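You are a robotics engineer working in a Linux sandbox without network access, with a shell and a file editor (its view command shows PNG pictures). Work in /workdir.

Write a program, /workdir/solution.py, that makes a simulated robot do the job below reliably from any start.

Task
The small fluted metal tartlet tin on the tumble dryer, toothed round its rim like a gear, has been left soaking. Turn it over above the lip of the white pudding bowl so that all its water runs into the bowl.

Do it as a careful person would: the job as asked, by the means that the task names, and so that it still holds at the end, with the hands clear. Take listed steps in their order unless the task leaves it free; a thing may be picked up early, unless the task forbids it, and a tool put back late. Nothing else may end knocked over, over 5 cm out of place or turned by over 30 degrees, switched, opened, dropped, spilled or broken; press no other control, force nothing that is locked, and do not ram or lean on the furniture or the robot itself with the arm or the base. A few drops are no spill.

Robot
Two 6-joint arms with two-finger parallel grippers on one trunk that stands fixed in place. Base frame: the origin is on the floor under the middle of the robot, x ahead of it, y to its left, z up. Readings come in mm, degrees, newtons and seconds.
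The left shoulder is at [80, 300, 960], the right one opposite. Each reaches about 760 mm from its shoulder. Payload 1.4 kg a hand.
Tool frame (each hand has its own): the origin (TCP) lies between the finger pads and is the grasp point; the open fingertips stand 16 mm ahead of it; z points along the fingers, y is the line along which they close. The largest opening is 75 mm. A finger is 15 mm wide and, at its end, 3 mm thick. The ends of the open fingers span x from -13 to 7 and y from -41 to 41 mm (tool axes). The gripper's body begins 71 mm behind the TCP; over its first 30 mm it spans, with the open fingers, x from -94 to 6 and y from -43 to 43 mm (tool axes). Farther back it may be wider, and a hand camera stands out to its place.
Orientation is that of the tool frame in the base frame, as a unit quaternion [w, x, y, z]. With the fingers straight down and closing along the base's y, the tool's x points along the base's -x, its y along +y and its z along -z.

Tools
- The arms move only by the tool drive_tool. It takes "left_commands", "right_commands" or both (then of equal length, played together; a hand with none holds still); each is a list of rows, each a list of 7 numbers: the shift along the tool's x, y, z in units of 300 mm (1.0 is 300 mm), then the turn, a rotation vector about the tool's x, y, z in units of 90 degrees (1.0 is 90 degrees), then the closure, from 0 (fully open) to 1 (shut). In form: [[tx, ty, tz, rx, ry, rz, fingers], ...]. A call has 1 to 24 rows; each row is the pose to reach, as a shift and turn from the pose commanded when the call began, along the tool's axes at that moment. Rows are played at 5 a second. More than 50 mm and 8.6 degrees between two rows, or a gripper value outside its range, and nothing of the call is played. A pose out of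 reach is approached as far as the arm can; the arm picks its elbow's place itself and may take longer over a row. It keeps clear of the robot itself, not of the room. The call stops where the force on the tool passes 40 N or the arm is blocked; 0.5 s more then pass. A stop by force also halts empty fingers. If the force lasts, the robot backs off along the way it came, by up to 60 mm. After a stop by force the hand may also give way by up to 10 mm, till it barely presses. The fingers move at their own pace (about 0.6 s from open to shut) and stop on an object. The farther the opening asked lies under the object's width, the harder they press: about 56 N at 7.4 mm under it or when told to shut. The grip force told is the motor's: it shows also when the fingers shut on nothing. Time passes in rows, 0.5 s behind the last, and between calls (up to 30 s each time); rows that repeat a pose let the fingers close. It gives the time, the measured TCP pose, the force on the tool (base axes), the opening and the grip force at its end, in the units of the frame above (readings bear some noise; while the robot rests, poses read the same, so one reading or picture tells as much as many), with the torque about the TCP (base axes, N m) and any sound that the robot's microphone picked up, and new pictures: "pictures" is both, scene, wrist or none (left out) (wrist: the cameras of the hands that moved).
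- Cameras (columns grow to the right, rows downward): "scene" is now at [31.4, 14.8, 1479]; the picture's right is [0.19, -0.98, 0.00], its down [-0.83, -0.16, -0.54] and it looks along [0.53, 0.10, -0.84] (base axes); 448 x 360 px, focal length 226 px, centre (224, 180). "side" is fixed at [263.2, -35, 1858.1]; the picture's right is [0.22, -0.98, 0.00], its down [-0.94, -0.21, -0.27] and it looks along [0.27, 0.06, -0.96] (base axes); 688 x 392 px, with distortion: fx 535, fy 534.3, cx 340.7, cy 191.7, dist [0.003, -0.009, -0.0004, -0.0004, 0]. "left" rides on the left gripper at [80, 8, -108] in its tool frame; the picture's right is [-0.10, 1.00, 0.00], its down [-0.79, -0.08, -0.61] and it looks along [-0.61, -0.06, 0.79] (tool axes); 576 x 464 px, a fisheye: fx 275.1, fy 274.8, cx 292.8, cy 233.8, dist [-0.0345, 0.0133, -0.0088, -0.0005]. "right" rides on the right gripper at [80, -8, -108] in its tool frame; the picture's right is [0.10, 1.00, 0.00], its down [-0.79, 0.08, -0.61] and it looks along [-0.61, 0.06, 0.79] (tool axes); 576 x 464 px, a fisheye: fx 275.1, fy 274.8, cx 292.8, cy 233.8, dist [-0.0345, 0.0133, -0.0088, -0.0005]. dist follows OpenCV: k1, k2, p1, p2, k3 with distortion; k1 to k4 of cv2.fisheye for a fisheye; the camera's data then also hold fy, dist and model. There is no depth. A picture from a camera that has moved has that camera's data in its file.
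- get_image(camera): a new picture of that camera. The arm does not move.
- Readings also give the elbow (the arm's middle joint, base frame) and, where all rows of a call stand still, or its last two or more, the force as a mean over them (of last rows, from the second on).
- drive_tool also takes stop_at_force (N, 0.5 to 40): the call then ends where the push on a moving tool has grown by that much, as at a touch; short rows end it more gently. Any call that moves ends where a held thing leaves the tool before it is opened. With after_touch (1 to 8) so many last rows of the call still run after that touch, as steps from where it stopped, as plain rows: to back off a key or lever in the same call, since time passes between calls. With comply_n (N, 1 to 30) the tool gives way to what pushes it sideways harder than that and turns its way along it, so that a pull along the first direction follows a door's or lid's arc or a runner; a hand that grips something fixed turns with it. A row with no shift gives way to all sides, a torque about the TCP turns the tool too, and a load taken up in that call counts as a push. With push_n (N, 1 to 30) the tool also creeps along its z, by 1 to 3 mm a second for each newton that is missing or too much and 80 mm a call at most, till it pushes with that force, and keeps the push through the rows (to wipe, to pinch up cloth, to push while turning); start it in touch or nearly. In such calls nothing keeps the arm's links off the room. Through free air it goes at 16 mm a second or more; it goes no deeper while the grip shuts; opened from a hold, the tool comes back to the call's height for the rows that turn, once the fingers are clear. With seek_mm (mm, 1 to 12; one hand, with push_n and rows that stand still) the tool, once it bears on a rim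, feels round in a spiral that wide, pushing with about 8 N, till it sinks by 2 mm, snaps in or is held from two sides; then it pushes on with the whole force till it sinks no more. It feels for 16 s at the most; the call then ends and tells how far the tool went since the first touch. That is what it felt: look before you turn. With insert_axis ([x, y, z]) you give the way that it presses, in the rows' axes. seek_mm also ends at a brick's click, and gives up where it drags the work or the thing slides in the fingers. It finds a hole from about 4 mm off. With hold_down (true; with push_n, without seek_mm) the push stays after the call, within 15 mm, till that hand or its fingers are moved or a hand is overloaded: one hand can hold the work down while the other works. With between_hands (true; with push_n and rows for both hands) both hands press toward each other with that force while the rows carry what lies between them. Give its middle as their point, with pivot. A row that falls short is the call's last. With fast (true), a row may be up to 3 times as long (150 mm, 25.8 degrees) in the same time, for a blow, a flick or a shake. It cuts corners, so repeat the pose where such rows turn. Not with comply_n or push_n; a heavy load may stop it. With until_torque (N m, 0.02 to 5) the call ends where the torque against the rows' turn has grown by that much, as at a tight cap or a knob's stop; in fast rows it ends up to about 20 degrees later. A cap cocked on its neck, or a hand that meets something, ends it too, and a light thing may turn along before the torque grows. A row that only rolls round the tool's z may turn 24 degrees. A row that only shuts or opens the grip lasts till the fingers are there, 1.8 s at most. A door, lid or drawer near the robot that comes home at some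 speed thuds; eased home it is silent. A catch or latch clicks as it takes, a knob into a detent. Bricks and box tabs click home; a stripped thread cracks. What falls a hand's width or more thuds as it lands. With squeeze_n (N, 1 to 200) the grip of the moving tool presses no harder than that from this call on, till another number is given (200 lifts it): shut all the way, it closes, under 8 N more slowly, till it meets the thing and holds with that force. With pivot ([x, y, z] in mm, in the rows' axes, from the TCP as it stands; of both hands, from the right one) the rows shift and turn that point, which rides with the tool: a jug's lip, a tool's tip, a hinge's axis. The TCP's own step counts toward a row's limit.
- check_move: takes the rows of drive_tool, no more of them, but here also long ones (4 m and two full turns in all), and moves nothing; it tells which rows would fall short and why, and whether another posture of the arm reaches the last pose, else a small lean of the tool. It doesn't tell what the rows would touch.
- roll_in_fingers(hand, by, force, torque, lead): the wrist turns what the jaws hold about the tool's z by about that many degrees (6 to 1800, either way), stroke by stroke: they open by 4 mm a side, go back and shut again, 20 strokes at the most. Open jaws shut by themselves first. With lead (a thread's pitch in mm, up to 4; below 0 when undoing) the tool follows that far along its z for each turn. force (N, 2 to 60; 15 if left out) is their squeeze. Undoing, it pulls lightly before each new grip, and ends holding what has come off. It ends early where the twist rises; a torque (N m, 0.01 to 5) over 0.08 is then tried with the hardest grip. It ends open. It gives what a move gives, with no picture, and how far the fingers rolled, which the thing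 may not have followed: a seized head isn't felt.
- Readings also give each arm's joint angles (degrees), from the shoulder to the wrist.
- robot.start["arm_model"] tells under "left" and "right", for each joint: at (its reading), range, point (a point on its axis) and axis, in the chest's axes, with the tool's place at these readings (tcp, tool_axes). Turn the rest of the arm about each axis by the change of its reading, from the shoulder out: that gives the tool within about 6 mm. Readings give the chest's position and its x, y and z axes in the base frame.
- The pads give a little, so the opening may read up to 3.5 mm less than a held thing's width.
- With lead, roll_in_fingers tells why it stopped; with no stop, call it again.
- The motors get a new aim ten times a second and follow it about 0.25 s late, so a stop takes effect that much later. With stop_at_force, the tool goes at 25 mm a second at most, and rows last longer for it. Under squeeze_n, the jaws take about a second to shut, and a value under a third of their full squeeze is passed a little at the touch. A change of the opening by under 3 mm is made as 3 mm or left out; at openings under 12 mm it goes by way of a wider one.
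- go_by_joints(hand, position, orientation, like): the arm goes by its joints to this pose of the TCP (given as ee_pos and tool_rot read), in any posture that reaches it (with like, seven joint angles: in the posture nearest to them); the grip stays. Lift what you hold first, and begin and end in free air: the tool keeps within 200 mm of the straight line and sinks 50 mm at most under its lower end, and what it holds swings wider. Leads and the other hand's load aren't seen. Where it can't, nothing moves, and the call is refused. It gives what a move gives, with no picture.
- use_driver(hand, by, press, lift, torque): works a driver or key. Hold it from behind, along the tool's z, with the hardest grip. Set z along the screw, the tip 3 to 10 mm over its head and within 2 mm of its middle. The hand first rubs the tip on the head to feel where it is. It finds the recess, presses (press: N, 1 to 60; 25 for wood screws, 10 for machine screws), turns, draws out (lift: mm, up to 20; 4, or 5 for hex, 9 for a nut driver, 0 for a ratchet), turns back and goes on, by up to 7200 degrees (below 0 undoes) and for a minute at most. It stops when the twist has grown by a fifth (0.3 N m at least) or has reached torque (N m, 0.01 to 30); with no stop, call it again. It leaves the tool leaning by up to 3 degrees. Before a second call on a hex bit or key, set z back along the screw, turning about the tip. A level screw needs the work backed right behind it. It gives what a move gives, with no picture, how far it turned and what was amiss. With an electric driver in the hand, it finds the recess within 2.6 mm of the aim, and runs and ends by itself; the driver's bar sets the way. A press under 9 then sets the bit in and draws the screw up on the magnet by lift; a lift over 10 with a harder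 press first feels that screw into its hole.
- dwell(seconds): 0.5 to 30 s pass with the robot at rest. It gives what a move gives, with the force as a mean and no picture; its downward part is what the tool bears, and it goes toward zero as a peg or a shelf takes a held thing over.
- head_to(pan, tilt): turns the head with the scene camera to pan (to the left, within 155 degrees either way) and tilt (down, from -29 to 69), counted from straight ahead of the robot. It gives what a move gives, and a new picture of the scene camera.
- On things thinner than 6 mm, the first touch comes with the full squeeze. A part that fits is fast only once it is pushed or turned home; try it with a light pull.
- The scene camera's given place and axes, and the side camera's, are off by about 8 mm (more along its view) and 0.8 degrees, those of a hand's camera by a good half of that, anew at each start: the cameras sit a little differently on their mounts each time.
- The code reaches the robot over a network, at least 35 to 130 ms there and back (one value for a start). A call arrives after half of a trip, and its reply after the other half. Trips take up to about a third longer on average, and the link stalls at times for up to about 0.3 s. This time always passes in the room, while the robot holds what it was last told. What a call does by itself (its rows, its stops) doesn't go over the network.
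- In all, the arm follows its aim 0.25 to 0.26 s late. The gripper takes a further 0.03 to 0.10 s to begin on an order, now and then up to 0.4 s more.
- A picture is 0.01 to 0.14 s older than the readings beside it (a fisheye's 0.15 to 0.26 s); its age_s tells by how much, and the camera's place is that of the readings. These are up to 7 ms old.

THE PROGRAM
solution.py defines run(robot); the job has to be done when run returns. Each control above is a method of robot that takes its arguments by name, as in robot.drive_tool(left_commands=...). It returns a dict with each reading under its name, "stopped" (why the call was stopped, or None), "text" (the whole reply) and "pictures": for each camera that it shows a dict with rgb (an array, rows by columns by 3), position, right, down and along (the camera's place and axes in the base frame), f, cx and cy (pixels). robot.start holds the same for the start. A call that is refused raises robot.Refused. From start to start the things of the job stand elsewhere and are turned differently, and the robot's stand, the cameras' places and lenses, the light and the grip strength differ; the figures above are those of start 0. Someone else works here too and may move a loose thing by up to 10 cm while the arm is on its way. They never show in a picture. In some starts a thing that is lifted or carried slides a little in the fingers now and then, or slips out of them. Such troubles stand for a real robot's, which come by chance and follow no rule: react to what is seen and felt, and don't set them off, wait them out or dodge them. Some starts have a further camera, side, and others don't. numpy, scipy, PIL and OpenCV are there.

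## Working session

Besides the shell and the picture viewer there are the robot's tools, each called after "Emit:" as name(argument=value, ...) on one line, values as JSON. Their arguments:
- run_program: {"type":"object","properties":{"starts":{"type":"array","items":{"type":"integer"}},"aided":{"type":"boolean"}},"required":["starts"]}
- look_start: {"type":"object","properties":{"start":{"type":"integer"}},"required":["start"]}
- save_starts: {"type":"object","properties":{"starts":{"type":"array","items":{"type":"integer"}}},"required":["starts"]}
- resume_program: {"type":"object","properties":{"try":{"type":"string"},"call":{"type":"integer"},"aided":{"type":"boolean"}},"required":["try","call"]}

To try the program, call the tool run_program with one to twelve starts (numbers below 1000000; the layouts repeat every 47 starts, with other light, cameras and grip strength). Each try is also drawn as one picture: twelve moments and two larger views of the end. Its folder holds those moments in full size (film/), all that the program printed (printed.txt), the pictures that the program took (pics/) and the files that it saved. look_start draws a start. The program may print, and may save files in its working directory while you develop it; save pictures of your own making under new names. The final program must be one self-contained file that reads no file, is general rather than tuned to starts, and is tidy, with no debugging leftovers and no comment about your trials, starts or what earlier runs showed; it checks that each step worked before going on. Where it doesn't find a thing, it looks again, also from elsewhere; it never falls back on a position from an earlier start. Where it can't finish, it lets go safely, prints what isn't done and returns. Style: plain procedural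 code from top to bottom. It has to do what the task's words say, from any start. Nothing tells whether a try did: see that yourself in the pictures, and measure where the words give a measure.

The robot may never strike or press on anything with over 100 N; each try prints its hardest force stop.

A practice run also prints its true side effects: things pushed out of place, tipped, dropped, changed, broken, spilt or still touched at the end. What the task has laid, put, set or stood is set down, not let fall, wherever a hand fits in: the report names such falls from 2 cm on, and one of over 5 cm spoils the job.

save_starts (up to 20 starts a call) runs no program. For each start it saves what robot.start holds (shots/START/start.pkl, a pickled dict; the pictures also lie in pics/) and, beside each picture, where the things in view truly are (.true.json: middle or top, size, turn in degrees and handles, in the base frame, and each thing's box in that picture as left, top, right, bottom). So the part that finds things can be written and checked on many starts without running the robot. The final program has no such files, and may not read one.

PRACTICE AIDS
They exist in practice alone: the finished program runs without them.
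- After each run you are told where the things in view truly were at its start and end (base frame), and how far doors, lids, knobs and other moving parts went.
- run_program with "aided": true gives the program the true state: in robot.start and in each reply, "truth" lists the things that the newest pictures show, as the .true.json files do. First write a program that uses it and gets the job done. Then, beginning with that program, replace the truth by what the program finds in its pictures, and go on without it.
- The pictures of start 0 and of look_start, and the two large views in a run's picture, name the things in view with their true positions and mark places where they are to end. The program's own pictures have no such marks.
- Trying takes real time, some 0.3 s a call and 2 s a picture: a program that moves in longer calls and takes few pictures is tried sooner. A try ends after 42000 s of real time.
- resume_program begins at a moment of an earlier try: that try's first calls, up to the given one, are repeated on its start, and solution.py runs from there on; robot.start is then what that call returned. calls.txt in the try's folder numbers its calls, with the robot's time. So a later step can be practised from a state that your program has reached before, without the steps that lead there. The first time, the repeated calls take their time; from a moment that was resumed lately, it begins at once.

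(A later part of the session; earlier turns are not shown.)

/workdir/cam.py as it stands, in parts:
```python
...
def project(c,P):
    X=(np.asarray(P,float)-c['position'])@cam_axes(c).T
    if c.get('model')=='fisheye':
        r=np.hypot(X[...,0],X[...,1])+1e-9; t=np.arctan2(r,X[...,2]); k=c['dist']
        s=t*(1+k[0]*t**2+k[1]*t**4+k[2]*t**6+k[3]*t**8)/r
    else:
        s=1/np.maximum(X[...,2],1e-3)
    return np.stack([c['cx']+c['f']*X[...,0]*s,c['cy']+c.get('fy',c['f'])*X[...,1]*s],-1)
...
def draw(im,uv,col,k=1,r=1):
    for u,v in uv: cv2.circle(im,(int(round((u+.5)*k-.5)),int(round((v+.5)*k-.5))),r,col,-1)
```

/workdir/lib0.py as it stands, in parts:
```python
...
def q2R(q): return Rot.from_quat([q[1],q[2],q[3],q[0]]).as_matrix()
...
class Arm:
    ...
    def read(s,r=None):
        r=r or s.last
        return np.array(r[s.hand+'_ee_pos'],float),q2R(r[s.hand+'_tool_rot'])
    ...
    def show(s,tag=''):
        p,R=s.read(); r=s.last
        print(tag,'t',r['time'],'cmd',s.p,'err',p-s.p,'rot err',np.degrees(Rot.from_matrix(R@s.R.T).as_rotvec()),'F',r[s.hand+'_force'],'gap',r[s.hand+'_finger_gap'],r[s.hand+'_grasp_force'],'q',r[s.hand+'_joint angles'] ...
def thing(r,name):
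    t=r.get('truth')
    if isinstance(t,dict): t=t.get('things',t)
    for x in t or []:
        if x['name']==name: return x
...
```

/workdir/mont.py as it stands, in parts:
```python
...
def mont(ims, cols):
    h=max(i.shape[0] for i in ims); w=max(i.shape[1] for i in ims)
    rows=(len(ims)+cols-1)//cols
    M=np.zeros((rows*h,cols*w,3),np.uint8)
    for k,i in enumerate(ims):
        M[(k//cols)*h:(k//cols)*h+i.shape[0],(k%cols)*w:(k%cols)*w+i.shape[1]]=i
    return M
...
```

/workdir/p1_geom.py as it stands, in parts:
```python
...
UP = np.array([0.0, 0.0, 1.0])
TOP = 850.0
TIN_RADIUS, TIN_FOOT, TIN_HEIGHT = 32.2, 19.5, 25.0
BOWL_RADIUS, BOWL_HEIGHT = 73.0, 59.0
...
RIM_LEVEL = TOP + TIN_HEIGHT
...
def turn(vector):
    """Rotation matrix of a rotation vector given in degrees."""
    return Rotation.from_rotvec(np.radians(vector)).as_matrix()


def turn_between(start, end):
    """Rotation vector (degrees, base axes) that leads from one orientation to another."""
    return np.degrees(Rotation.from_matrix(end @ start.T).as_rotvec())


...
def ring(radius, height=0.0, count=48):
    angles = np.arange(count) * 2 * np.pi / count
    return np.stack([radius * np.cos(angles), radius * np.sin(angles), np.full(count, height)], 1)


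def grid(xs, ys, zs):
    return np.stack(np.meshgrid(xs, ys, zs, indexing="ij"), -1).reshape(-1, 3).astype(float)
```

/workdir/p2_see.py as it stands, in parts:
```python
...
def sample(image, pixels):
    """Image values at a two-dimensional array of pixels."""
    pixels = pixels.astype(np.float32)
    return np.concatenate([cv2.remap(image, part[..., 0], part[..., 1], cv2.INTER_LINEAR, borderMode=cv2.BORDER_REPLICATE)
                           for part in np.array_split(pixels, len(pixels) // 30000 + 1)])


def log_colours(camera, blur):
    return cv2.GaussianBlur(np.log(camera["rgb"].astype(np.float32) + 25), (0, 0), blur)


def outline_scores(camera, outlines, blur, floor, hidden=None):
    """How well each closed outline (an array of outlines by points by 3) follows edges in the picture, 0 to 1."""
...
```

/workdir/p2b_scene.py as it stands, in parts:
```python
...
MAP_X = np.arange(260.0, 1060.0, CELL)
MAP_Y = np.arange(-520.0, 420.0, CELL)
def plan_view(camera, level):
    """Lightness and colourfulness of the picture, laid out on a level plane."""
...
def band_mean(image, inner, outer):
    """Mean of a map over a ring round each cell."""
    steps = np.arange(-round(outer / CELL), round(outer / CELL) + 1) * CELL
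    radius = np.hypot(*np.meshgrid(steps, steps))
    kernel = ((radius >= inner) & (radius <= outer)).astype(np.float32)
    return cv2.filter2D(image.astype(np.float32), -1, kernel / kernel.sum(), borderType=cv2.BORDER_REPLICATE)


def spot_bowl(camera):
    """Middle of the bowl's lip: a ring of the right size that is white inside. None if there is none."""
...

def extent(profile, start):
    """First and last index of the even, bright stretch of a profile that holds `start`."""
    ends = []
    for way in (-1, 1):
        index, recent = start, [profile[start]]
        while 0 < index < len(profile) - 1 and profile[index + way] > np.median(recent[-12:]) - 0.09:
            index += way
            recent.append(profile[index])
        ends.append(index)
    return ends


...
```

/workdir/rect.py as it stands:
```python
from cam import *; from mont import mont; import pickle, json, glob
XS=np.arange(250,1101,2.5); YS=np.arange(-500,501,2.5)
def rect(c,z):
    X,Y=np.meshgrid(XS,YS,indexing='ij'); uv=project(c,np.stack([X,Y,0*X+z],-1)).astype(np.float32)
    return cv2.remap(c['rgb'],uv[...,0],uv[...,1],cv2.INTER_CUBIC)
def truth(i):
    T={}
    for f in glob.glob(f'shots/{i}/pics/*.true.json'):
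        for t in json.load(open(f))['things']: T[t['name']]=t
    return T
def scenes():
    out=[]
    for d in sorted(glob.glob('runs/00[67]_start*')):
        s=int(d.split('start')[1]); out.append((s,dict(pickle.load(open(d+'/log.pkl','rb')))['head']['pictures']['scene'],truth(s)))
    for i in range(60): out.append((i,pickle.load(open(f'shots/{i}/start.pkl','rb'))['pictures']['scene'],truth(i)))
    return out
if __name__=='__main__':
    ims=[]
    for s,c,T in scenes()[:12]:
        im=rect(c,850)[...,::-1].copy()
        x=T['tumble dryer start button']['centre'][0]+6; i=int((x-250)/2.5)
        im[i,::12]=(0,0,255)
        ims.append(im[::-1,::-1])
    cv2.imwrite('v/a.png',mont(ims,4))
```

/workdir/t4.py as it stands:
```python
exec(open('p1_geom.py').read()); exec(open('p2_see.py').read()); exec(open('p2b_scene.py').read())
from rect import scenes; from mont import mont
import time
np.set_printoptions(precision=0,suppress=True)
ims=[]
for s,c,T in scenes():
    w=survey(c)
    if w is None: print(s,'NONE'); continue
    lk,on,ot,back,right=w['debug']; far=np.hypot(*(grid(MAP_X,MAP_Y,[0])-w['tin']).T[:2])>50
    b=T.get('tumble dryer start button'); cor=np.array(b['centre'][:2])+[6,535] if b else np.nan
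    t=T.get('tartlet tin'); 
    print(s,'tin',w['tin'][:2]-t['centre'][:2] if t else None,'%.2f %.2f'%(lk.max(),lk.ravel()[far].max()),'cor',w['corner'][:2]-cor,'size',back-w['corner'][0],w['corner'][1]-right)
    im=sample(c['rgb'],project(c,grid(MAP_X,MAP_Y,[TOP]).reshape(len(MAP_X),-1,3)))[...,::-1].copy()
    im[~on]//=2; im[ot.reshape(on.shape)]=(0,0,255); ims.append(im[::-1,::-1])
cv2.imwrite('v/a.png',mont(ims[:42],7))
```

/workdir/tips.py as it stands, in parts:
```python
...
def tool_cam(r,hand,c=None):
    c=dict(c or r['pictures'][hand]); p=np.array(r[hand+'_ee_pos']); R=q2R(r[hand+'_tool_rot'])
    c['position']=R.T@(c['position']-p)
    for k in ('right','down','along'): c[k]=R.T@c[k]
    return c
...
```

View /workdir/v/a.png

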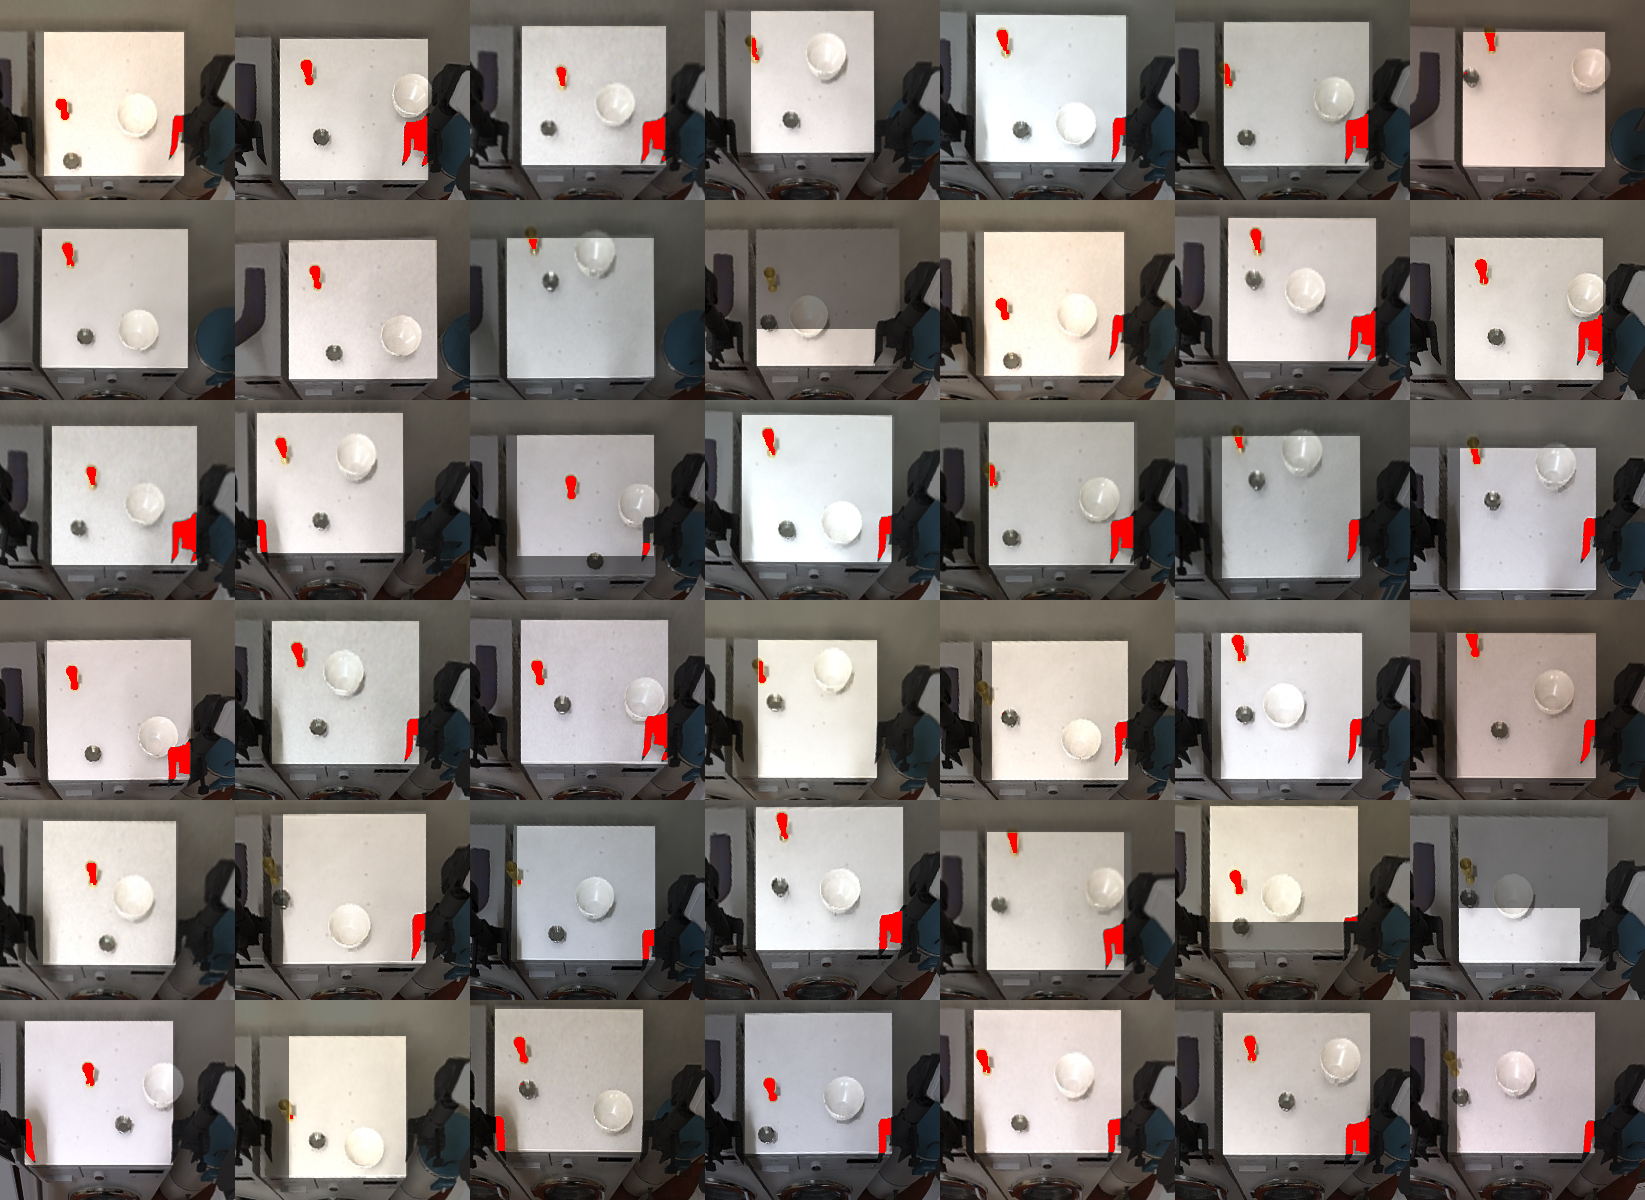

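```bash
cd /workdir; python - <<'E'
s=open('p2b_scene.py').read()
a=s.index('def extent'); 
s=s[:a]+'''def first_drop(light, start, way, drop):
    """First row from `start` on, going one way, beyond which most of a map gets darker by `drop`."""
    for row in range(start, len(light) - 3 if way > 0 else 2, way):
        if np.median(light[row] - light[row + 3 * way]) > drop:
            return row + 2 * way
    return len(light) - 1 if way > 0 else 0


def survey(camera):
    """Where the tin, the bowl, the top's edges and other things are. None if the tin or the bowl doesn't show."""
    bowl = spot_bowl(camera)
    if bowl is None:
        return None
    light, colour = plan_view(camera, TOP)
    row, column = np.searchsorted(MAP_X, bowl[0]), np.searchsorted(MAP_Y, bowl[1])
    front = first_drop(light[:, max(column - 25, 0):column + 75], row, -1, 0.13)
    left = first_drop(light[front:front + 130].T, column, 1, 0.25)
    right = first_drop(light[front:front + 130].T, column, -1, 0.13)
    on_top = np.zeros(light.shape, bool)
    on_top[front:front + 150, right:left + 1] = True
    rim_light, rim_colour = plan_view(camera, RIM_LEVEL - 4)
    dark = (rim_light < np.median(light[on_top]) - 0.4) & (rim_colour < 0.25)
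    likeness = (band_mean(dark, 0, TIN_RADIUS - 4) - band_mean(dark, TIN_RADIUS + 3, TIN_RADIUS + 18)) * on_top
    if likeness.max() < 0.56:
        return None
    on_top[front:front + 150, left:left + 12] = True
    other = cv2.morphologyEx(((colour > 0.3) & on_top).astype(np.uint8), cv2.MORPH_OPEN, np.ones((3, 3), np.uint8))
    return {"tin": grid(MAP_X, MAP_Y, [RIM_LEVEL])[likeness.argmax()], "bowl": bowl,
            "clutter": grid(MAP_X, MAP_Y, [TOP])[other.ravel() > 0],
            "corner": np.array([MAP_X[front], MAP_Y[left], TOP]), "debug": (likeness, on_top, other>0, MAP_X[front]+600, MAP_Y[right])}
'''
open('p2b_scene.py','w').write(s)
s=open('t4.py').read()
s=s.replace("'size',back-w['corner'][0],w['corner'][1]-right)","'w',w['corner'][1]-right,end=' | ')").replace('ims[:42],7','ims[6:48],7')
open('t4.py','w').write(s)
E
python t4.py
```

```text
1 tin [9. 4.] 0.93 0.57 cor [ 6. 22.] w 592.0 | 3 tin [-9. 21.] 0.95 0.50 cor [-10.  36.] w 756.0 | 4 tin [-1. -1.] 0.91 0.49 cor [-4. 12.] w 580.0 | 5 tin [-3. 13.] 0.96 0.46 cor [-2. 32.] w 588.0 | 7 tin [16.  4.] 0.93 0.49 cor [ 8. 26.] w 604.0 | 8 tin [-1.  4.] 0.91 0.47 cor [-4. 24.] w 592.0 | 42 tin [-19. -14.] 0.72 0.47 cor [-8.  8.] w 568.0 | 54 tin [-12. -12.] 0.90 0.46 cor [-12.   2.] w 584.0 | 58 tin [-12. -13.] 0.93 0.41 cor [-6.  0.] w 588.0 | 9 tin [-7.  8.] 0.83 0.40 cor [-6. 18.] w 584.0 | 0 tin [-9. -6.] 0.87 0.48 cor [-4. 12.] w 572.0 | 1 tin [9. 4.] 0.91 0.59 cor [ 6. 22.] w 592.0 | 2 tin [ 13. -15.] 0.92 0.52 cor [12.  4.] w 592.0 | 3 tin [-9. 17.] 0.97 0.41 cor [-10.  36.] w 596.0 | 4 tin [-1. -1.] 0.91 0.49 cor [ 0. 12.] w 584.0 | 5 tin [-3. 13.] 0.95 0.47 cor [-6. 32.] w 588.0 | 6 tin [5. 3.] 0.88 0.54 cor [ 2. 18.] w 588.0 | 7 tin [16.  4.] 0.94 0.47 cor [ 8. 22.] w 604.0 | 8 tin [-1.  4.]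 0.90 0.49 cor [-4. 24.] w 596.0 | 9 tin [-3.  8.] 0.86 0.54 cor [-2. 18.] w 592.0 | 10 tin [0. 1.] 0.86 0.53 cor [nan nan] w 592.0 | 11 tin [-16.  11.] 0.91 0.52 cor [-10.  28.] w 576.0 | 12 NONE
13 tin [3. 4.] 0.90 0.49 cor [ 4. 22.] w 592.0 | 14 tin [8. 0.] 0.87 0.47 cor [ 4. 12.] w 588.0 | 15 tin [-6. -9.] 0.84 0.50 cor [-2.  4.] w 572.0 | 16 tin [-17. -16.] 0.89 0.57 cor [-10.  -2.] w 580.0 | 17 tin [-2. -2.] 0.86 0.52 cor [-6. 18.] w 600.0 | 18 tin [2. 8.] 0.86 0.57 cor [-2. 26.] w 600.0 | 19 tin [-1. -8.] 0.84 0.47 cor [-4.  8.] w 592.0 | 20 NONE
21 tin [18. -2.] 0.60 0.49 cor [ 4. 18.] w 612.0 | 22 tin [-34. -14.] 0.95 0.49 cor [-34.  -2.] w 572.0 | 23 tin [9. 1.] 0.89 0.48 cor [10. 16.] w 592.0 | 24 tin [-7.  7.] 0.93 0.48 cor [-8. 22.] w 584.0 | 25 tin [-26.  14.] 0.92 0.52 cor [-20.  32.] w 580.0 | 26 tin [12. 11.] 0.96 0.52 cor [10. 26.] w 588.0 | 27 NONE
28 tin [12.  1.] 0.77 0.49 cor [ 8. 20.] w 588.0 | 29 tin [1. 1.] 0.94 0.52 cor [ 0. 20.] w 592.0 | 30 tin [0. 1.] 0.85 0.58 cor [-2. 16.] w 580.0 | 31 tin [7. 1.] 0.85 0.48 cor [ 2. 20.] w 592.0 | 32 tin [-2. -5.] 0.88 0.48 cor [-6. 10.] w 588.0 | 33 tin [ 4. 13.] 0.86 0.50 cor [-6. 30.] w 588.0 | 34 tin [-8. 13.] 0.88 0.49 cor [-10.  24.] w 588.0 | 35 tin [-3. -3.] 0.92 0.44 cor [-2. 14.] w 584.0 | 36 tin [-4.  5.] 0.85 0.47 cor [-8. 22.] w 588.0 | 37 NONE
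38 tin [ 7. 11.] 0.90 0.51 cor [ 4. 30.] w 596.0 | 39 tin [19.  7.] 0.95 0.53 cor [14. 26.] w 600.0 | 40 tin [-7. -7.] 0.89 0.49 cor [-4.  6.] w 584.0 | 41 tin [10. 21.] 0.94 0.44 cor [ 8. 42.] w 596.0 | 42 tin [-19. -14.] 0.68 0.51 cor [-8.  8.] w 572.0 | 43 tin [ 1. 12.] 0.87 0.48 cor [ 4. 28.] w 580.0 | 44 tin [10. 12.] 0.89 0.49 cor [ 4. 30.] w 596.0 | 45 tin [-1. -4.] 0.96 0.49 cor [0. 6.] w 584.0 | 46 tin [  4. -10.] 0.95 0.48 cor [2. 8.] w 596.0 | 47 tin [-1. 18.] 0.89 0.50 cor [ 0. 36.] w 588.0 | 48 tin [ 5. -4.] 0.89 0.55 cor [ 2. 14.] w 596.0 | 49 tin [-15.  -7.] 0.85 0.49 cor [-12.   4.] w 584.0 | 50 tin [-1.  1.] 0.89 0.49 cor [-6. 16.] w 596.0 | 51 tin [-5. -1.] 0.91 0.48 cor [-8. 12.] w 588.0 | 52 tin [9. 1.] 0.99 0.43 cor [ 6. 20.] w 596.0 | 53 tin [-11.   3.] 0.87 0.55 cor [-14.  14.] w 584.0 | 54 tin [-12.  -8.] 0.90 0.48 cor [-12.   2.] w 584.0 | 55 tin [ -5. -12.] 0.93 0.48 cor [-4.  4.] w 600.0 | 56 tin [-27. -20.] 0.87 0.51 cor [-14. -10.] w 572.0 | 57 tin [-12.  -3.] 0.97 0.48 cor [nan nan] w 580.0 | 58 tin [-12.  -5.] 0.91 0.52 cor [-10.   8.] w 584.0 | 59 tin [7. 2.] 0.92 0.56 cor [ 6. 18.] w 592.0 | 
```

View /workdir/v/a.png

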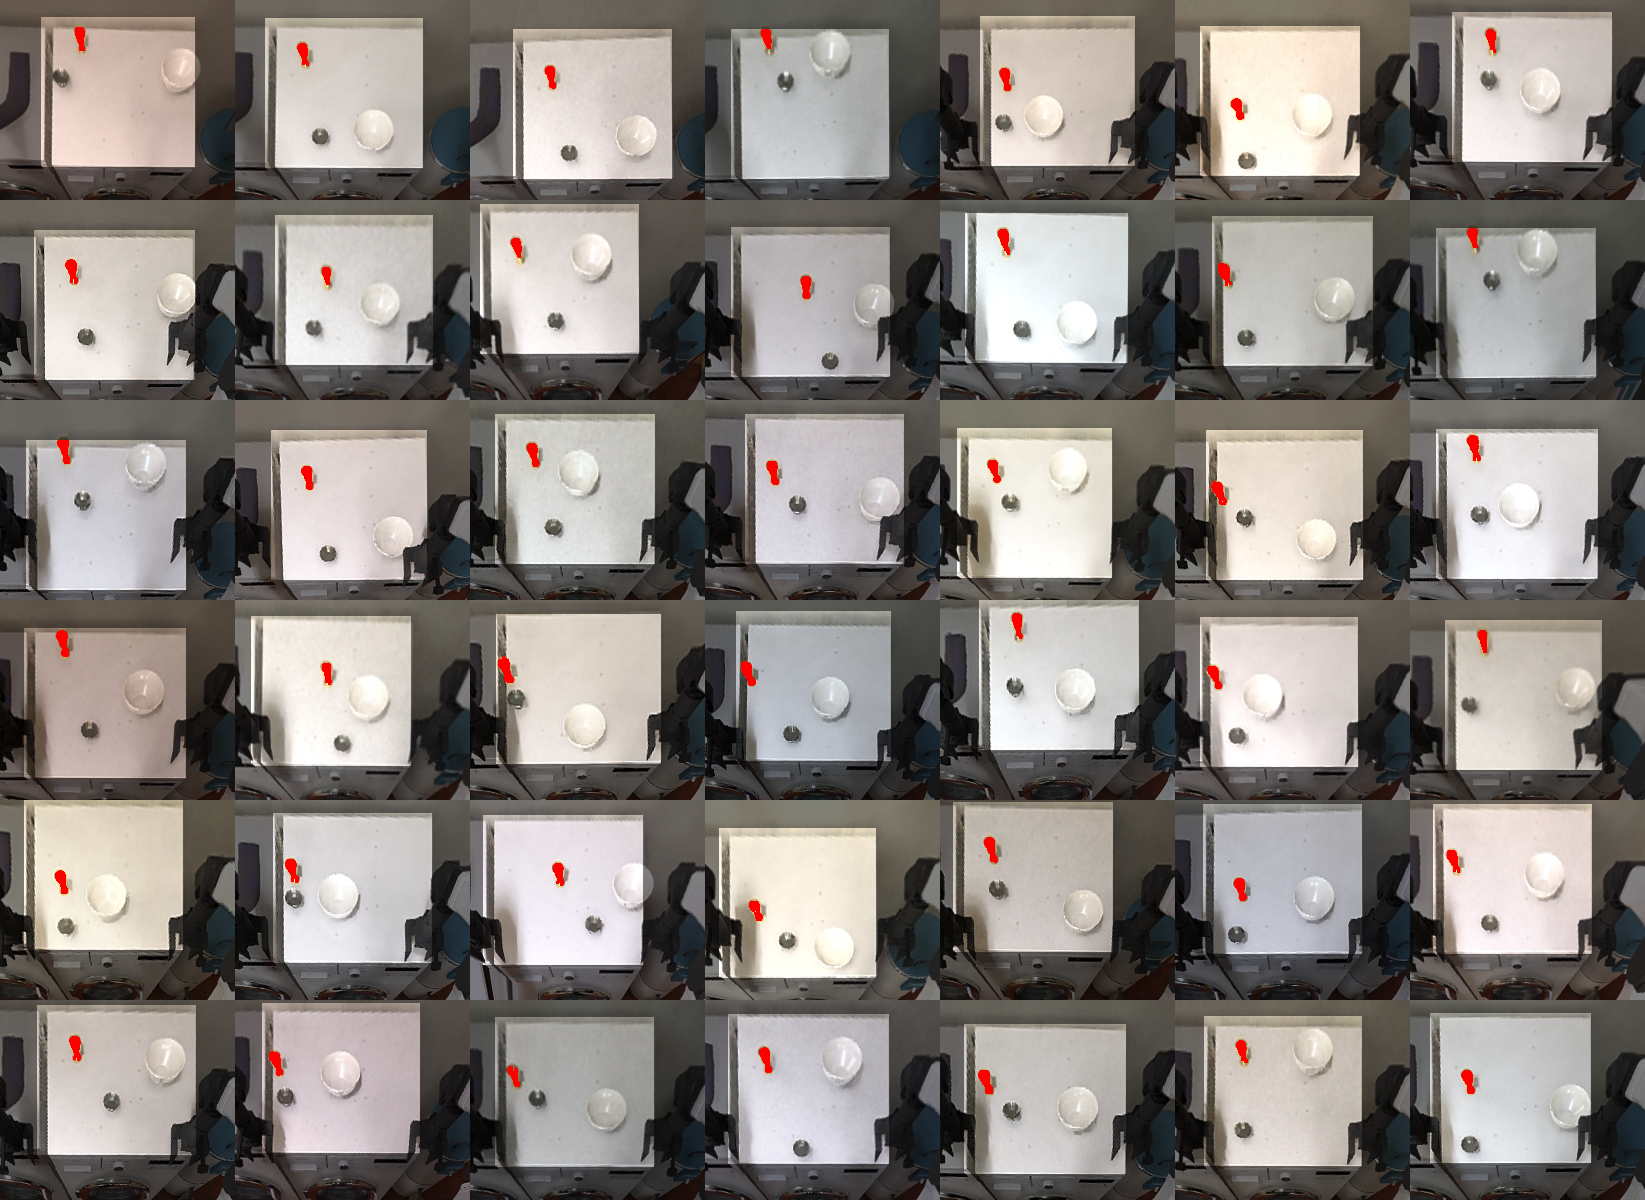

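```bash
cd /workdir; python - <<'E'
s=open('p2b_scene.py').read()
s=s.replace('''    likeness = (band_mean(dark, 0, TIN_RADIUS - 4) - band_mean(dark, TIN_RADIUS + 3, TIN_RADIUS + 18)) * on_top
    if likeness.max() < 0.56:''','''    likeness = (band_mean(dark, 0, TIN_RADIUS - 4) - band_mean(dark & on_top, TIN_RADIUS + 3, TIN_RADIUS + 18)) * on_top
    if likeness.max() < 0.6:''').replace("on_top[front:front + 150, right:left + 1] = True","on_top[front + 2:front + 150, right + 2:left - 3] = True").replace("on_top[front:front + 150, left:left + 12] = True","on_top[front:front + 150, left - 3:left + 12] = True")
open('p2b_scene.py','w').write(s)
E
python t4.py | tr '|' '\n' | awk '{print}' | grep -oE "^ ?[0-9]+ tin.*\] [01]\.[0-9]+ 0\.[0-9]+" | awk '{print $(NF-1), $NF, $1}' | sort -n | head -5;  python t4.py | tr '|' '\n' | grep -oE "^ ?[0-9]+ tin.*\] [01]\.[0-9]+ 0\.[0-9]+" | awk '{print $NF, $1}' | sort -n | tail -5
cat > p2c_wrist.py <<'E'


# ---------------------------------------------------------------- measuring with a hand camera

TIN_SHAPE = np.concatenate([ring(TIN_RADIUS), ring(TIN_FOOT, -TIN_HEIGHT)])
LIP_SHAPE = ring(BOWL_RADIUS)
FINGER_EDGE = np.array([[-28, 37.5, -17], [-20, 37.5, -3.8], [-13, 37.5, 5], [-5.5, 37.5, 13], [5.5, 37.5, 13.6],
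                        [6.5, 40, 11.4], [6.5, 42.5, -4], [6.5, 44.4, -14], [6.5, 52, -32], [6.5, 58, -47]])


def moved_camera(camera, position, axes):
    """The camera's data in the frame in which its present frame has this pose."""
    moved = dict(camera, position=position + axes @ camera["position"])
    moved.update({name: axes @ camera[name] for name in ("right", "down", "along")})
    return moved


def trace(camera, corners, spacing):
    """Points along a line of corners, evenly spaced in the picture, and their outward normals there."""
    pixels = project(camera, corners)
    run = np.r_[0, np.cumsum(np.linalg.norm(np.diff(pixels, axis=0), axis=1))]
    steps = np.arange(spacing / 2, run[-1], spacing)
    points = np.stack([np.interp(steps, run, corners[:, k]) for k in range(3)], 1)
    tangents = np.gradient(project(camera, points), axis=0)
    normals = tangents[:, ::-1] * [1, -1] / (np.linalg.norm(tangents, axis=1, keepdims=True) + 1e-9)
    return points, normals * np.sign(np.sum((project(camera, points) - pixels.mean(0)) * normals))


def silhouette(camera, shape, centre, axes, spacing=3.0):
    points = shape @ axes.T + centre
    hull = cv2.convexHull(project(camera, points).astype(np.float32), returnPoints=False).ravel()
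    return trace(camera, points[np.r_[hull, hull[0]]], spacing)


def fit_outline(camera, outline, centre, axes, freedom, reaches, floor, hidden=None, dark=False):
    """Shift and turn a body till its outline lies on edges. Gives its pose and the share of the outline that does."""
    light = log_colours(camera, 0.7).mean(2)
    change = np.zeros(6)
    for reach in reaches:
        place, pose = centre + change[:3], turn(change[3:]) @ axes
        points, normals = outline(place, pose)
        pixels = project(camera, points)
        shown = ((pixels > 2) & (pixels < np.array(light.shape[::-1]) - 3)).all(1)
        if hidden is not None:
            shown &= sample(hidden, pixels[None])[0] < 0.5
        if shown.mean() < 0.35:
            return centre, axes, 0.0
        body, pixels, normals = (points[shown] - place) @ pose, pixels[shown], normals[shown]
        steps = np.arange(-reach - 1, reach + 1.01, 0.25)
        profiles = sample(light, pixels[:, None] + steps[:, None] * normals[:, None])
        rises, steps = profiles[:, 8:] - profiles[:, :-8], steps[4:-4]
        rises = rises if dark else np.maximum(rises, -0.7 * rises)
        best = (rises * (1 - 0.3 * (steps / reach) ** 2)).argmax(1)
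        strength = rises[np.arange(len(best)), best]
        weights = np.sqrt(np.clip(strength / (3 * floor), 0, 1)) * (strength > floor)
        edges = pixels + steps[best][:, None] * normals

        def misses(trial):
            placed = body @ (turn(trial[3:]) @ axes).T + centre + trial[:3]
            return ((project(camera, placed) - edges) * normals).sum(1)

        def costs(trial):
            miss = misses(trial) / max(0.8, reach / 5)
            return np.r_[weights * np.sign(miss) * np.sqrt(np.log1p(miss ** 2)), trial / freedom]

        change = least_squares(costs, change, x_scale=np.minimum(freedom, [5, 5, 5, 3, 3, 3]), max_nfev=15).x
    return centre + change[:3], turn(change[3:]) @ axes, np.mean((abs(misses(change)) < 1.8) & (weights > 0))


def fit_mount(camera):
    """Pose at which the open fingers appear to a hand camera (given in the tool frame), or None."""
    def outline(centre, axes):
        sides = [trace(camera, (FINGER_EDGE * [1, side, 1]) @ axes.T + centre, 3.0) for side in (1, -1)]
        return [np.concatenate(part) for part in zip(*sides)]

    centre, axes, share = fit_outline(camera, outline, np.zeros(3), np.eye(3), np.array([8, 8, 8, 0.35, 0.35, 0.35]),
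                                      (26, 16, 8, 4, 3), 0.15, dark=True)
    return (centre, axes) if share > 0.85 else None


def cover(camera, shapes):
    """Mask of the picture's parts that these convex bodies hide."""
    mask = np.zeros(camera["rgb"].shape[:2], np.uint8)
    for shape in shapes:
        cv2.fillConvexPoly(mask, cv2.convexHull(project(camera, shape).round().astype(np.int32)), 1)
    return cv2.dilate(mask, np.ones((9, 9), np.uint8)).astype(np.float32)


def finger_shapes(gap):
    finger = np.r_[[[-60, 37.5, -60], [6.5, 37.5, -60], [6.5, 61, -60]], FINGER_EDGE] - [0, (75 - gap) / 2, 0]
    return [finger * [1, side, 1] for side in (1, -1)]


def locate(camera, shape, centre, axes, span, hidden, floor):
    """Find a round thing within `span` of a guess. Gives its pose and the share of its outline that matches."""
    sight = centre - camera["position"]
    distance = np.linalg.norm(sight)
    along = sight / distance
    across = np.cross(along, UP) / np.linalg.norm(along[:2])
    fine = np.arange(-span, span + 0.1, distance / 110)
    shifts = grid(np.arange(-span, span + 0.1, distance ** 2 / 130 / shape[:, 0].max()), fine, fine)
    shifts = shifts @ np.array([along, across, np.cross(along, across)])
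    shifts = shifts[(abs(shifts[:, 2]) < 28) & (np.linalg.norm(shifts, axis=1) <= span)]
    points = silhouette(camera, shape, centre, axes)[0] - centre
    points = points[np.linspace(0, len(points), 40, endpoint=False).astype(int)]
    sights = sight + shifts
    swings = np.arctan2(sights[:, 1], sights[:, 0]) - np.arctan2(sight[1], sight[0])
    turns = axes @ Rotation.from_rotvec(swings[:, None] * UP).as_matrix() @ axes.T
    scores = outline_scores(camera, (centre + shifts)[:, None] + points @ turns.transpose(0, 2, 1), 1.8, floor / 6, hidden)
    fits = []
    for _ in range(4):
        best = shifts[scores.argmax()]
        scores[np.linalg.norm(shifts - best, axis=1) < 10] = 0
        fits.append(fit_outline(camera, lambda place, pose: silhouette(camera, shape, place, pose), centre + best, axes,
                                np.array([20, 20, 20, 5, 5, 0.05]), (7, 5, 4, 3), floor, hidden))
    return max(fits, key=lambda fit: fit[2])
E
cat > t5.py <<'E'
for f in ('p1_geom','p2_see','p2c_wrist'): exec(open(f+'.py').read())
import pickle,time
from tips import tool_cam; from lib0 import q2R,thing
from cam import draw; from mont import mont
rng=np.random.default_rng(0); ims=[]
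for s in (1,3,4,5,7,8):
    LOG=pickle.load(open(f'runs/006_start{s}/log.pkl','rb')); D=dict(LOG); h=D['near0']['hand']
    m=fit_mount(tool_cam(D['near0'],h))
    for tag in ('look0','look1','near0','low0','in0','grip0','high0','off0','near1'):
        r=D[tag]; tc=moved_camera(tool_cam(r,h),-m[1].T@m[0],m[1].T); p=np.array(r[h+'_ee_pos']); R=q2R(r[h+'_tool_rot']); c=moved_camera(tc,p,R)
        T=thing(r,'tartlet tin'); rim=np.array(T['centre'])+[0,0,12]
        wide=tag[:4]=='look'
        t=time.time()
        g=rim+(rng.uniform(-30,30,3)*[1,1,0] if wide else 0)
        f=locate(c,TIN_SHAPE,g,np.eye(3),65 if wide else 28,cover(tc,finger_shapes(r[h+'_finger_gap'])),0.06)
        print(s,tag,f[0]-rim,turn_between(np.eye(3),f[1])[:2],'%.2f'%f[2],'%.1fs'%(time.time()-t),end=' | ' )
        if tag in('look0','near0','low0','in0','grip0'):
            im=cv2.resize(c['rgb'][...,::-1],None,fx=2,fy=2); draw(im,project(c,silhouette(c,TIN_SHAPE,*f[:2])[0]),(0,255,0),2)
            u,v=(project(c,f[0]-[0,0,8])*2).astype(int); ims.append(np.pad(im,((200,200),(200,200),(0,0)))[v+200-90:v+200+90,u+200-150:u+200+150][::-1,::-1])
    print()
cv2.imwrite('v/a.png',mont(ims,5))
E
python t5.py
```

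```text
0.83 0.38 9
0.84 0.68 15
0.85 0.66 19
0.85 0.71 31
0.85 0.74 30
0.87 14
0.88 5
0.88 5
0.94 22
0.96 45
1 look0 [ 1.2 -4.   7.4] [ 1.  -0.8] 0.95 0.2s | 1 look1 [ 3.4 -3.9  4.9] [ 0.7 -1. ] 0.91 0.3s | 1 near0 [-3.4 -2.9  5.5] [0.4 1.2] 0.93 0.2s | 1 low0 [-5.4 -2.2  4.8] [1.8 2.7] 0.98 0.2s | 1 in0 [-4.3 -0.5  5.6] [1.1 1.5] 0.96 0.2s | 1 grip0 [ 4.1 -3.3  4.1] [-2.5  0.1] 1.00 0.1s | 1 high0 [ 1.4 -4.3  5.5] [-0.  -1.2] 0.99 0.1s | 1 off0 [-1.6 -4.   5.5] [-0.5  0.3] 0.92 0.1s | 1 near1 [-1.4  0.4  6.8] [1.8 0.6] 1.00 0.2s | 
3 look0 [  1.   10.2 -15. ] [4.5 2.8] 0.86 0.2s | 3 look1 [ -3.   12.  -17.2] [4.7 3.1] 0.88 0.2s | 3 near0 [  2.9   9.2 -14.8] [3.  3.9] 0.89 0.2s | 3 low0 [ -0.4  10.1 -14.4] [5.  5.7] 0.97 0.2s | 3 in0 [  0.4   8.  -11. ] [5.1 4.4] 0.98 0.2s | 3 grip0 [  1.7   8.4 -11.4] [4.6 4.5] 1.00 0.2s | 3 high0 [ 1.9  8.1 -9.5] [5.1 5.8] 0.98 0.2s | 3 off0 [ -1.4  11.7 -14.1] [3.7 3.7] 0.96 0.1s | 3 near1 [  1.6  10.2 -14.2] [3.9 3.9] 0.93 0.2s | 
4 look0 [ 0.3 -9.9 16.8] [-2.6 -2.4] 0.86 0.2s | 4 look1 [-0.5 -9.6 17.8] [-2.9 -1.8] 0.88 0.4s | 4 near0 [-3.9 -1.2 16.8] [-2.9 -0.7] 0.98 0.2s | 4 low0 [-8.4 -0.5 12.1] [0.4 2.9] 0.95 0.1s | 4 in0 [-6.8 -2.7 11.3] [-2.7 -0. ] 1.00 0.2s | 4 grip0 [-5.7 -2.4 11. ] [-2.4 -0.6] 0.99 0.2s | 4 high0 [-3.8 -3.2 14.4] [0.5 4.2] 0.94 0.2s | 4 off0 [-2.7 -1.2 17.7] [-2.5 -1. ] 0.99 0.1s | 4 near1 [-3.6 -7.6 15.2] [-4.7 -1.1] 0.90 0.2s | 
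5 look0 [ 1.9 -3.4  4.8] [ 2.6 -1.5] 0.93 0.2s | 5 look1 [ 1.8 -3.2  8.3] [ 1.9 -1.2] 0.95 0.3s | 5 near0 [-2.3  0.4  7.5] [2.8 0.2] 0.95 0.2s | 5 low0 [-3.9 -1.5  4.7] [ 2.9 -0.6] 0.96 0.2s | 5 in0 [-6.6 -4.3  5.3] [ 1.2 -1. ] 0.98 0.2s | 5 grip0 [-3.4 -6.2  4.8] [ 2.6 -0.9] 1.00 0.2s | 5 high0 [-0.9 -4.1  7.5] [2.6 4.3] 0.99 0.2s | 5 off0 [ 1.6 -1.2  6.6] [ 2.5 -1.5] 0.99 0.1s | 5 near1 [-1.2 -1.   6.4] [ 2.4 -0.4] 1.00 0.2s | 
7 look0 [-0.  -8.2 13. ] [-2.6 -0.4] 0.89 0.2s | 7 look1 [-1.3 -6.7 11.4] [-3.  -0.5] 0.91 0.2s | 7 near0 [-2.9 -4.5 11.9] [-4.5 -0.5] 0.92 0.2s | 7 low0 [-8.6 -1.3  9.5] [-3.4  1.2] 0.98 0.2s | 7 in0 [-4.8 -3.   9.6] [-4.5  1. ] 0.94 0.2s | 7 grip0 [-5.8 -3.4  9.4] [-3.9  0.4] 0.98 0.2s | 7 high0 [-6.4 -4.6 11.3] [-2.1  3.5] 1.00 0.2s | 7 off0 [-1.5 -6.1 12.7] [-3.3 -0.7] 0.85 0.2s | 7 near1 [-1.5 -1.3 11.8] [-3.3  0.8] 0.94 0.2s | 
8 look0 [-0.1 -3.3 -4.6] [-1.2  2. ] 0.96 0.2s | 8 look1 [-0.8 -3.2 -4.1] [-2.2  3.1] 0.97 0.2s | 8 near0 [-1.1  0.1 -3.4] [-1.6  3.9] 0.98 0.2s | 8 low0 [-4.6  3.9 -3.2] [-2.1  1.8] 0.97 0.2s | 8 in0 [-7.5  5.   0.3] [-3.6 -0.6] 0.91 0.2s | 8 grip0 [-0.3  0.9 -2.7] [-1.7  3.5] 1.00 0.2s | 8 high0 [-1.   1.5 -1.3] [-0.4  5.8] 0.97 0.2s | 8 off0 [-1.3 -0.7 -3.9] [-1.9  3.4] 0.96 0.1s | 8 near1 [-1.7 -1.1 -5.1] [-1.7  3.9] 0.99 0.2s | 
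```

View /workdir/v/a.png

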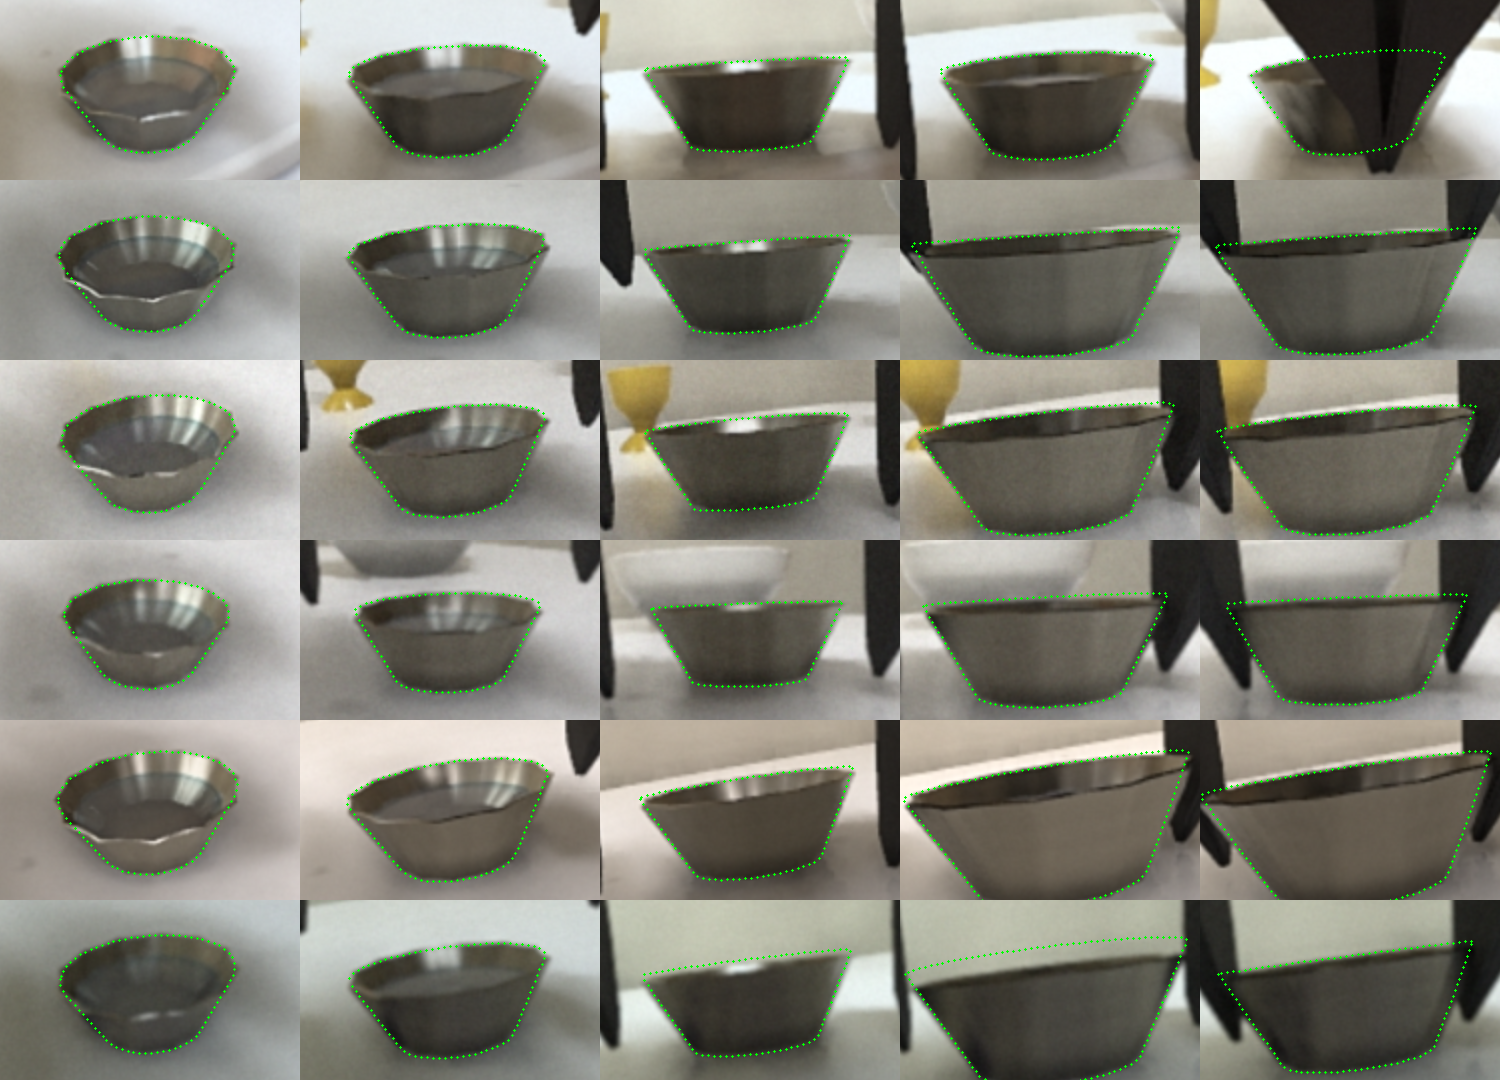

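```bash
cd /workdir; python - <<'E'
s=open('p2b_scene.py').read()
s=s.replace('''    dark = (rim_light < np.median(light[on_top]) - 0.4) & (rim_colour < 0.25)
''','''    dark = (rim_light < np.median(light[on_top]) - 0.4) & (rim_colour < 0.25) & on_top
''').replace("(band_mean(dark, 0, TIN_RADIUS - 4) - band_mean(dark & on_top, TIN_RADIUS + 3, TIN_RADIUS + 18)) * on_top","band_mean(dark, 0, TIN_RADIUS - 4) - 1.5 * band_mean(dark, TIN_RADIUS + 3, TIN_RADIUS + 18)").replace("right + 2:left - 3]","right + 2:left - 1]").replace("left - 3:left + 12]","left - 1:left + 12]")
open('p2b_scene.py','w').write(s)
E
python t4.py > /tmp/o; tr '|' '\n' < /tmp/o | grep -oE "^ ?[0-9]+ tin.*\] [01]\.[0-9]+ 0\.[0-9]+" | awk '{print $(NF-1), $NF, $1}' | sort -n | head -5; tr '|' '\n' </tmp/o | grep -oE "^ ?[0-9]+ tin.*\] [01]\.[0-9]+ 0\.[0-9]+" | awk '{print $NF, $1}' | sort -n | tail -5; grep -o "[0-9]* NONE" /tmp/o
cat > t6.py <<'E'
for f in ('p1_geom','p2_see','p2c_wrist'): exec(open(f+'.py').read())
import pickle,time
from tips import tool_cam; from lib0 import q2R,thing
from cam import draw
D=dict(pickle.load(open(f'runs/006_start8/log.pkl','rb'))); h=D['near0']['hand']
m=fit_mount(tool_cam(D['near0'],h)); r=D['in0']
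tc=moved_camera(tool_cam(r,h),-m[1].T@m[0],m[1].T); p=np.array(r[h+'_ee_pos']); R=q2R(r[h+'_tool_rot']); c=moved_camera(tc,p,R)
rim=np.array(thing(r,'tartlet tin')['centre'])+[0,0,12]
hid=cover(tc,finger_shapes(75))
f=locate(c,TIN_SHAPE,rim,np.eye(3),28,hid,0.06); print(f)
im=c['rgb'][...,::-1].copy(); im[hid>0,2]=255
im=cv2.resize(im,None,fx=2,fy=2); draw(im,project(c,silhouette(c,TIN_SHAPE,*f[:2])[0]),(0,255,0),2)
cv2.imwrite('v/a.png',im[::-1,::-1])
E
python t6.py
```

```text
0.62 0.61 21
0.82 0.37 31
0.83 0.13 9
0.83 0.47 15
0.84 0.35 28
0.67 24
0.67 44
0.70 56
0.77 3
0.90 45
12 NONE
20 NONE
27 NONE
37 NONE
(array([481.5, 129. , 875.3]), array([[ 1. ,  0. , -0. ],
       [ 0. ,  1. ,  0.1],
       [ 0. , -0.1,  1. ]]), np.float64(0.9056603773584906))
```

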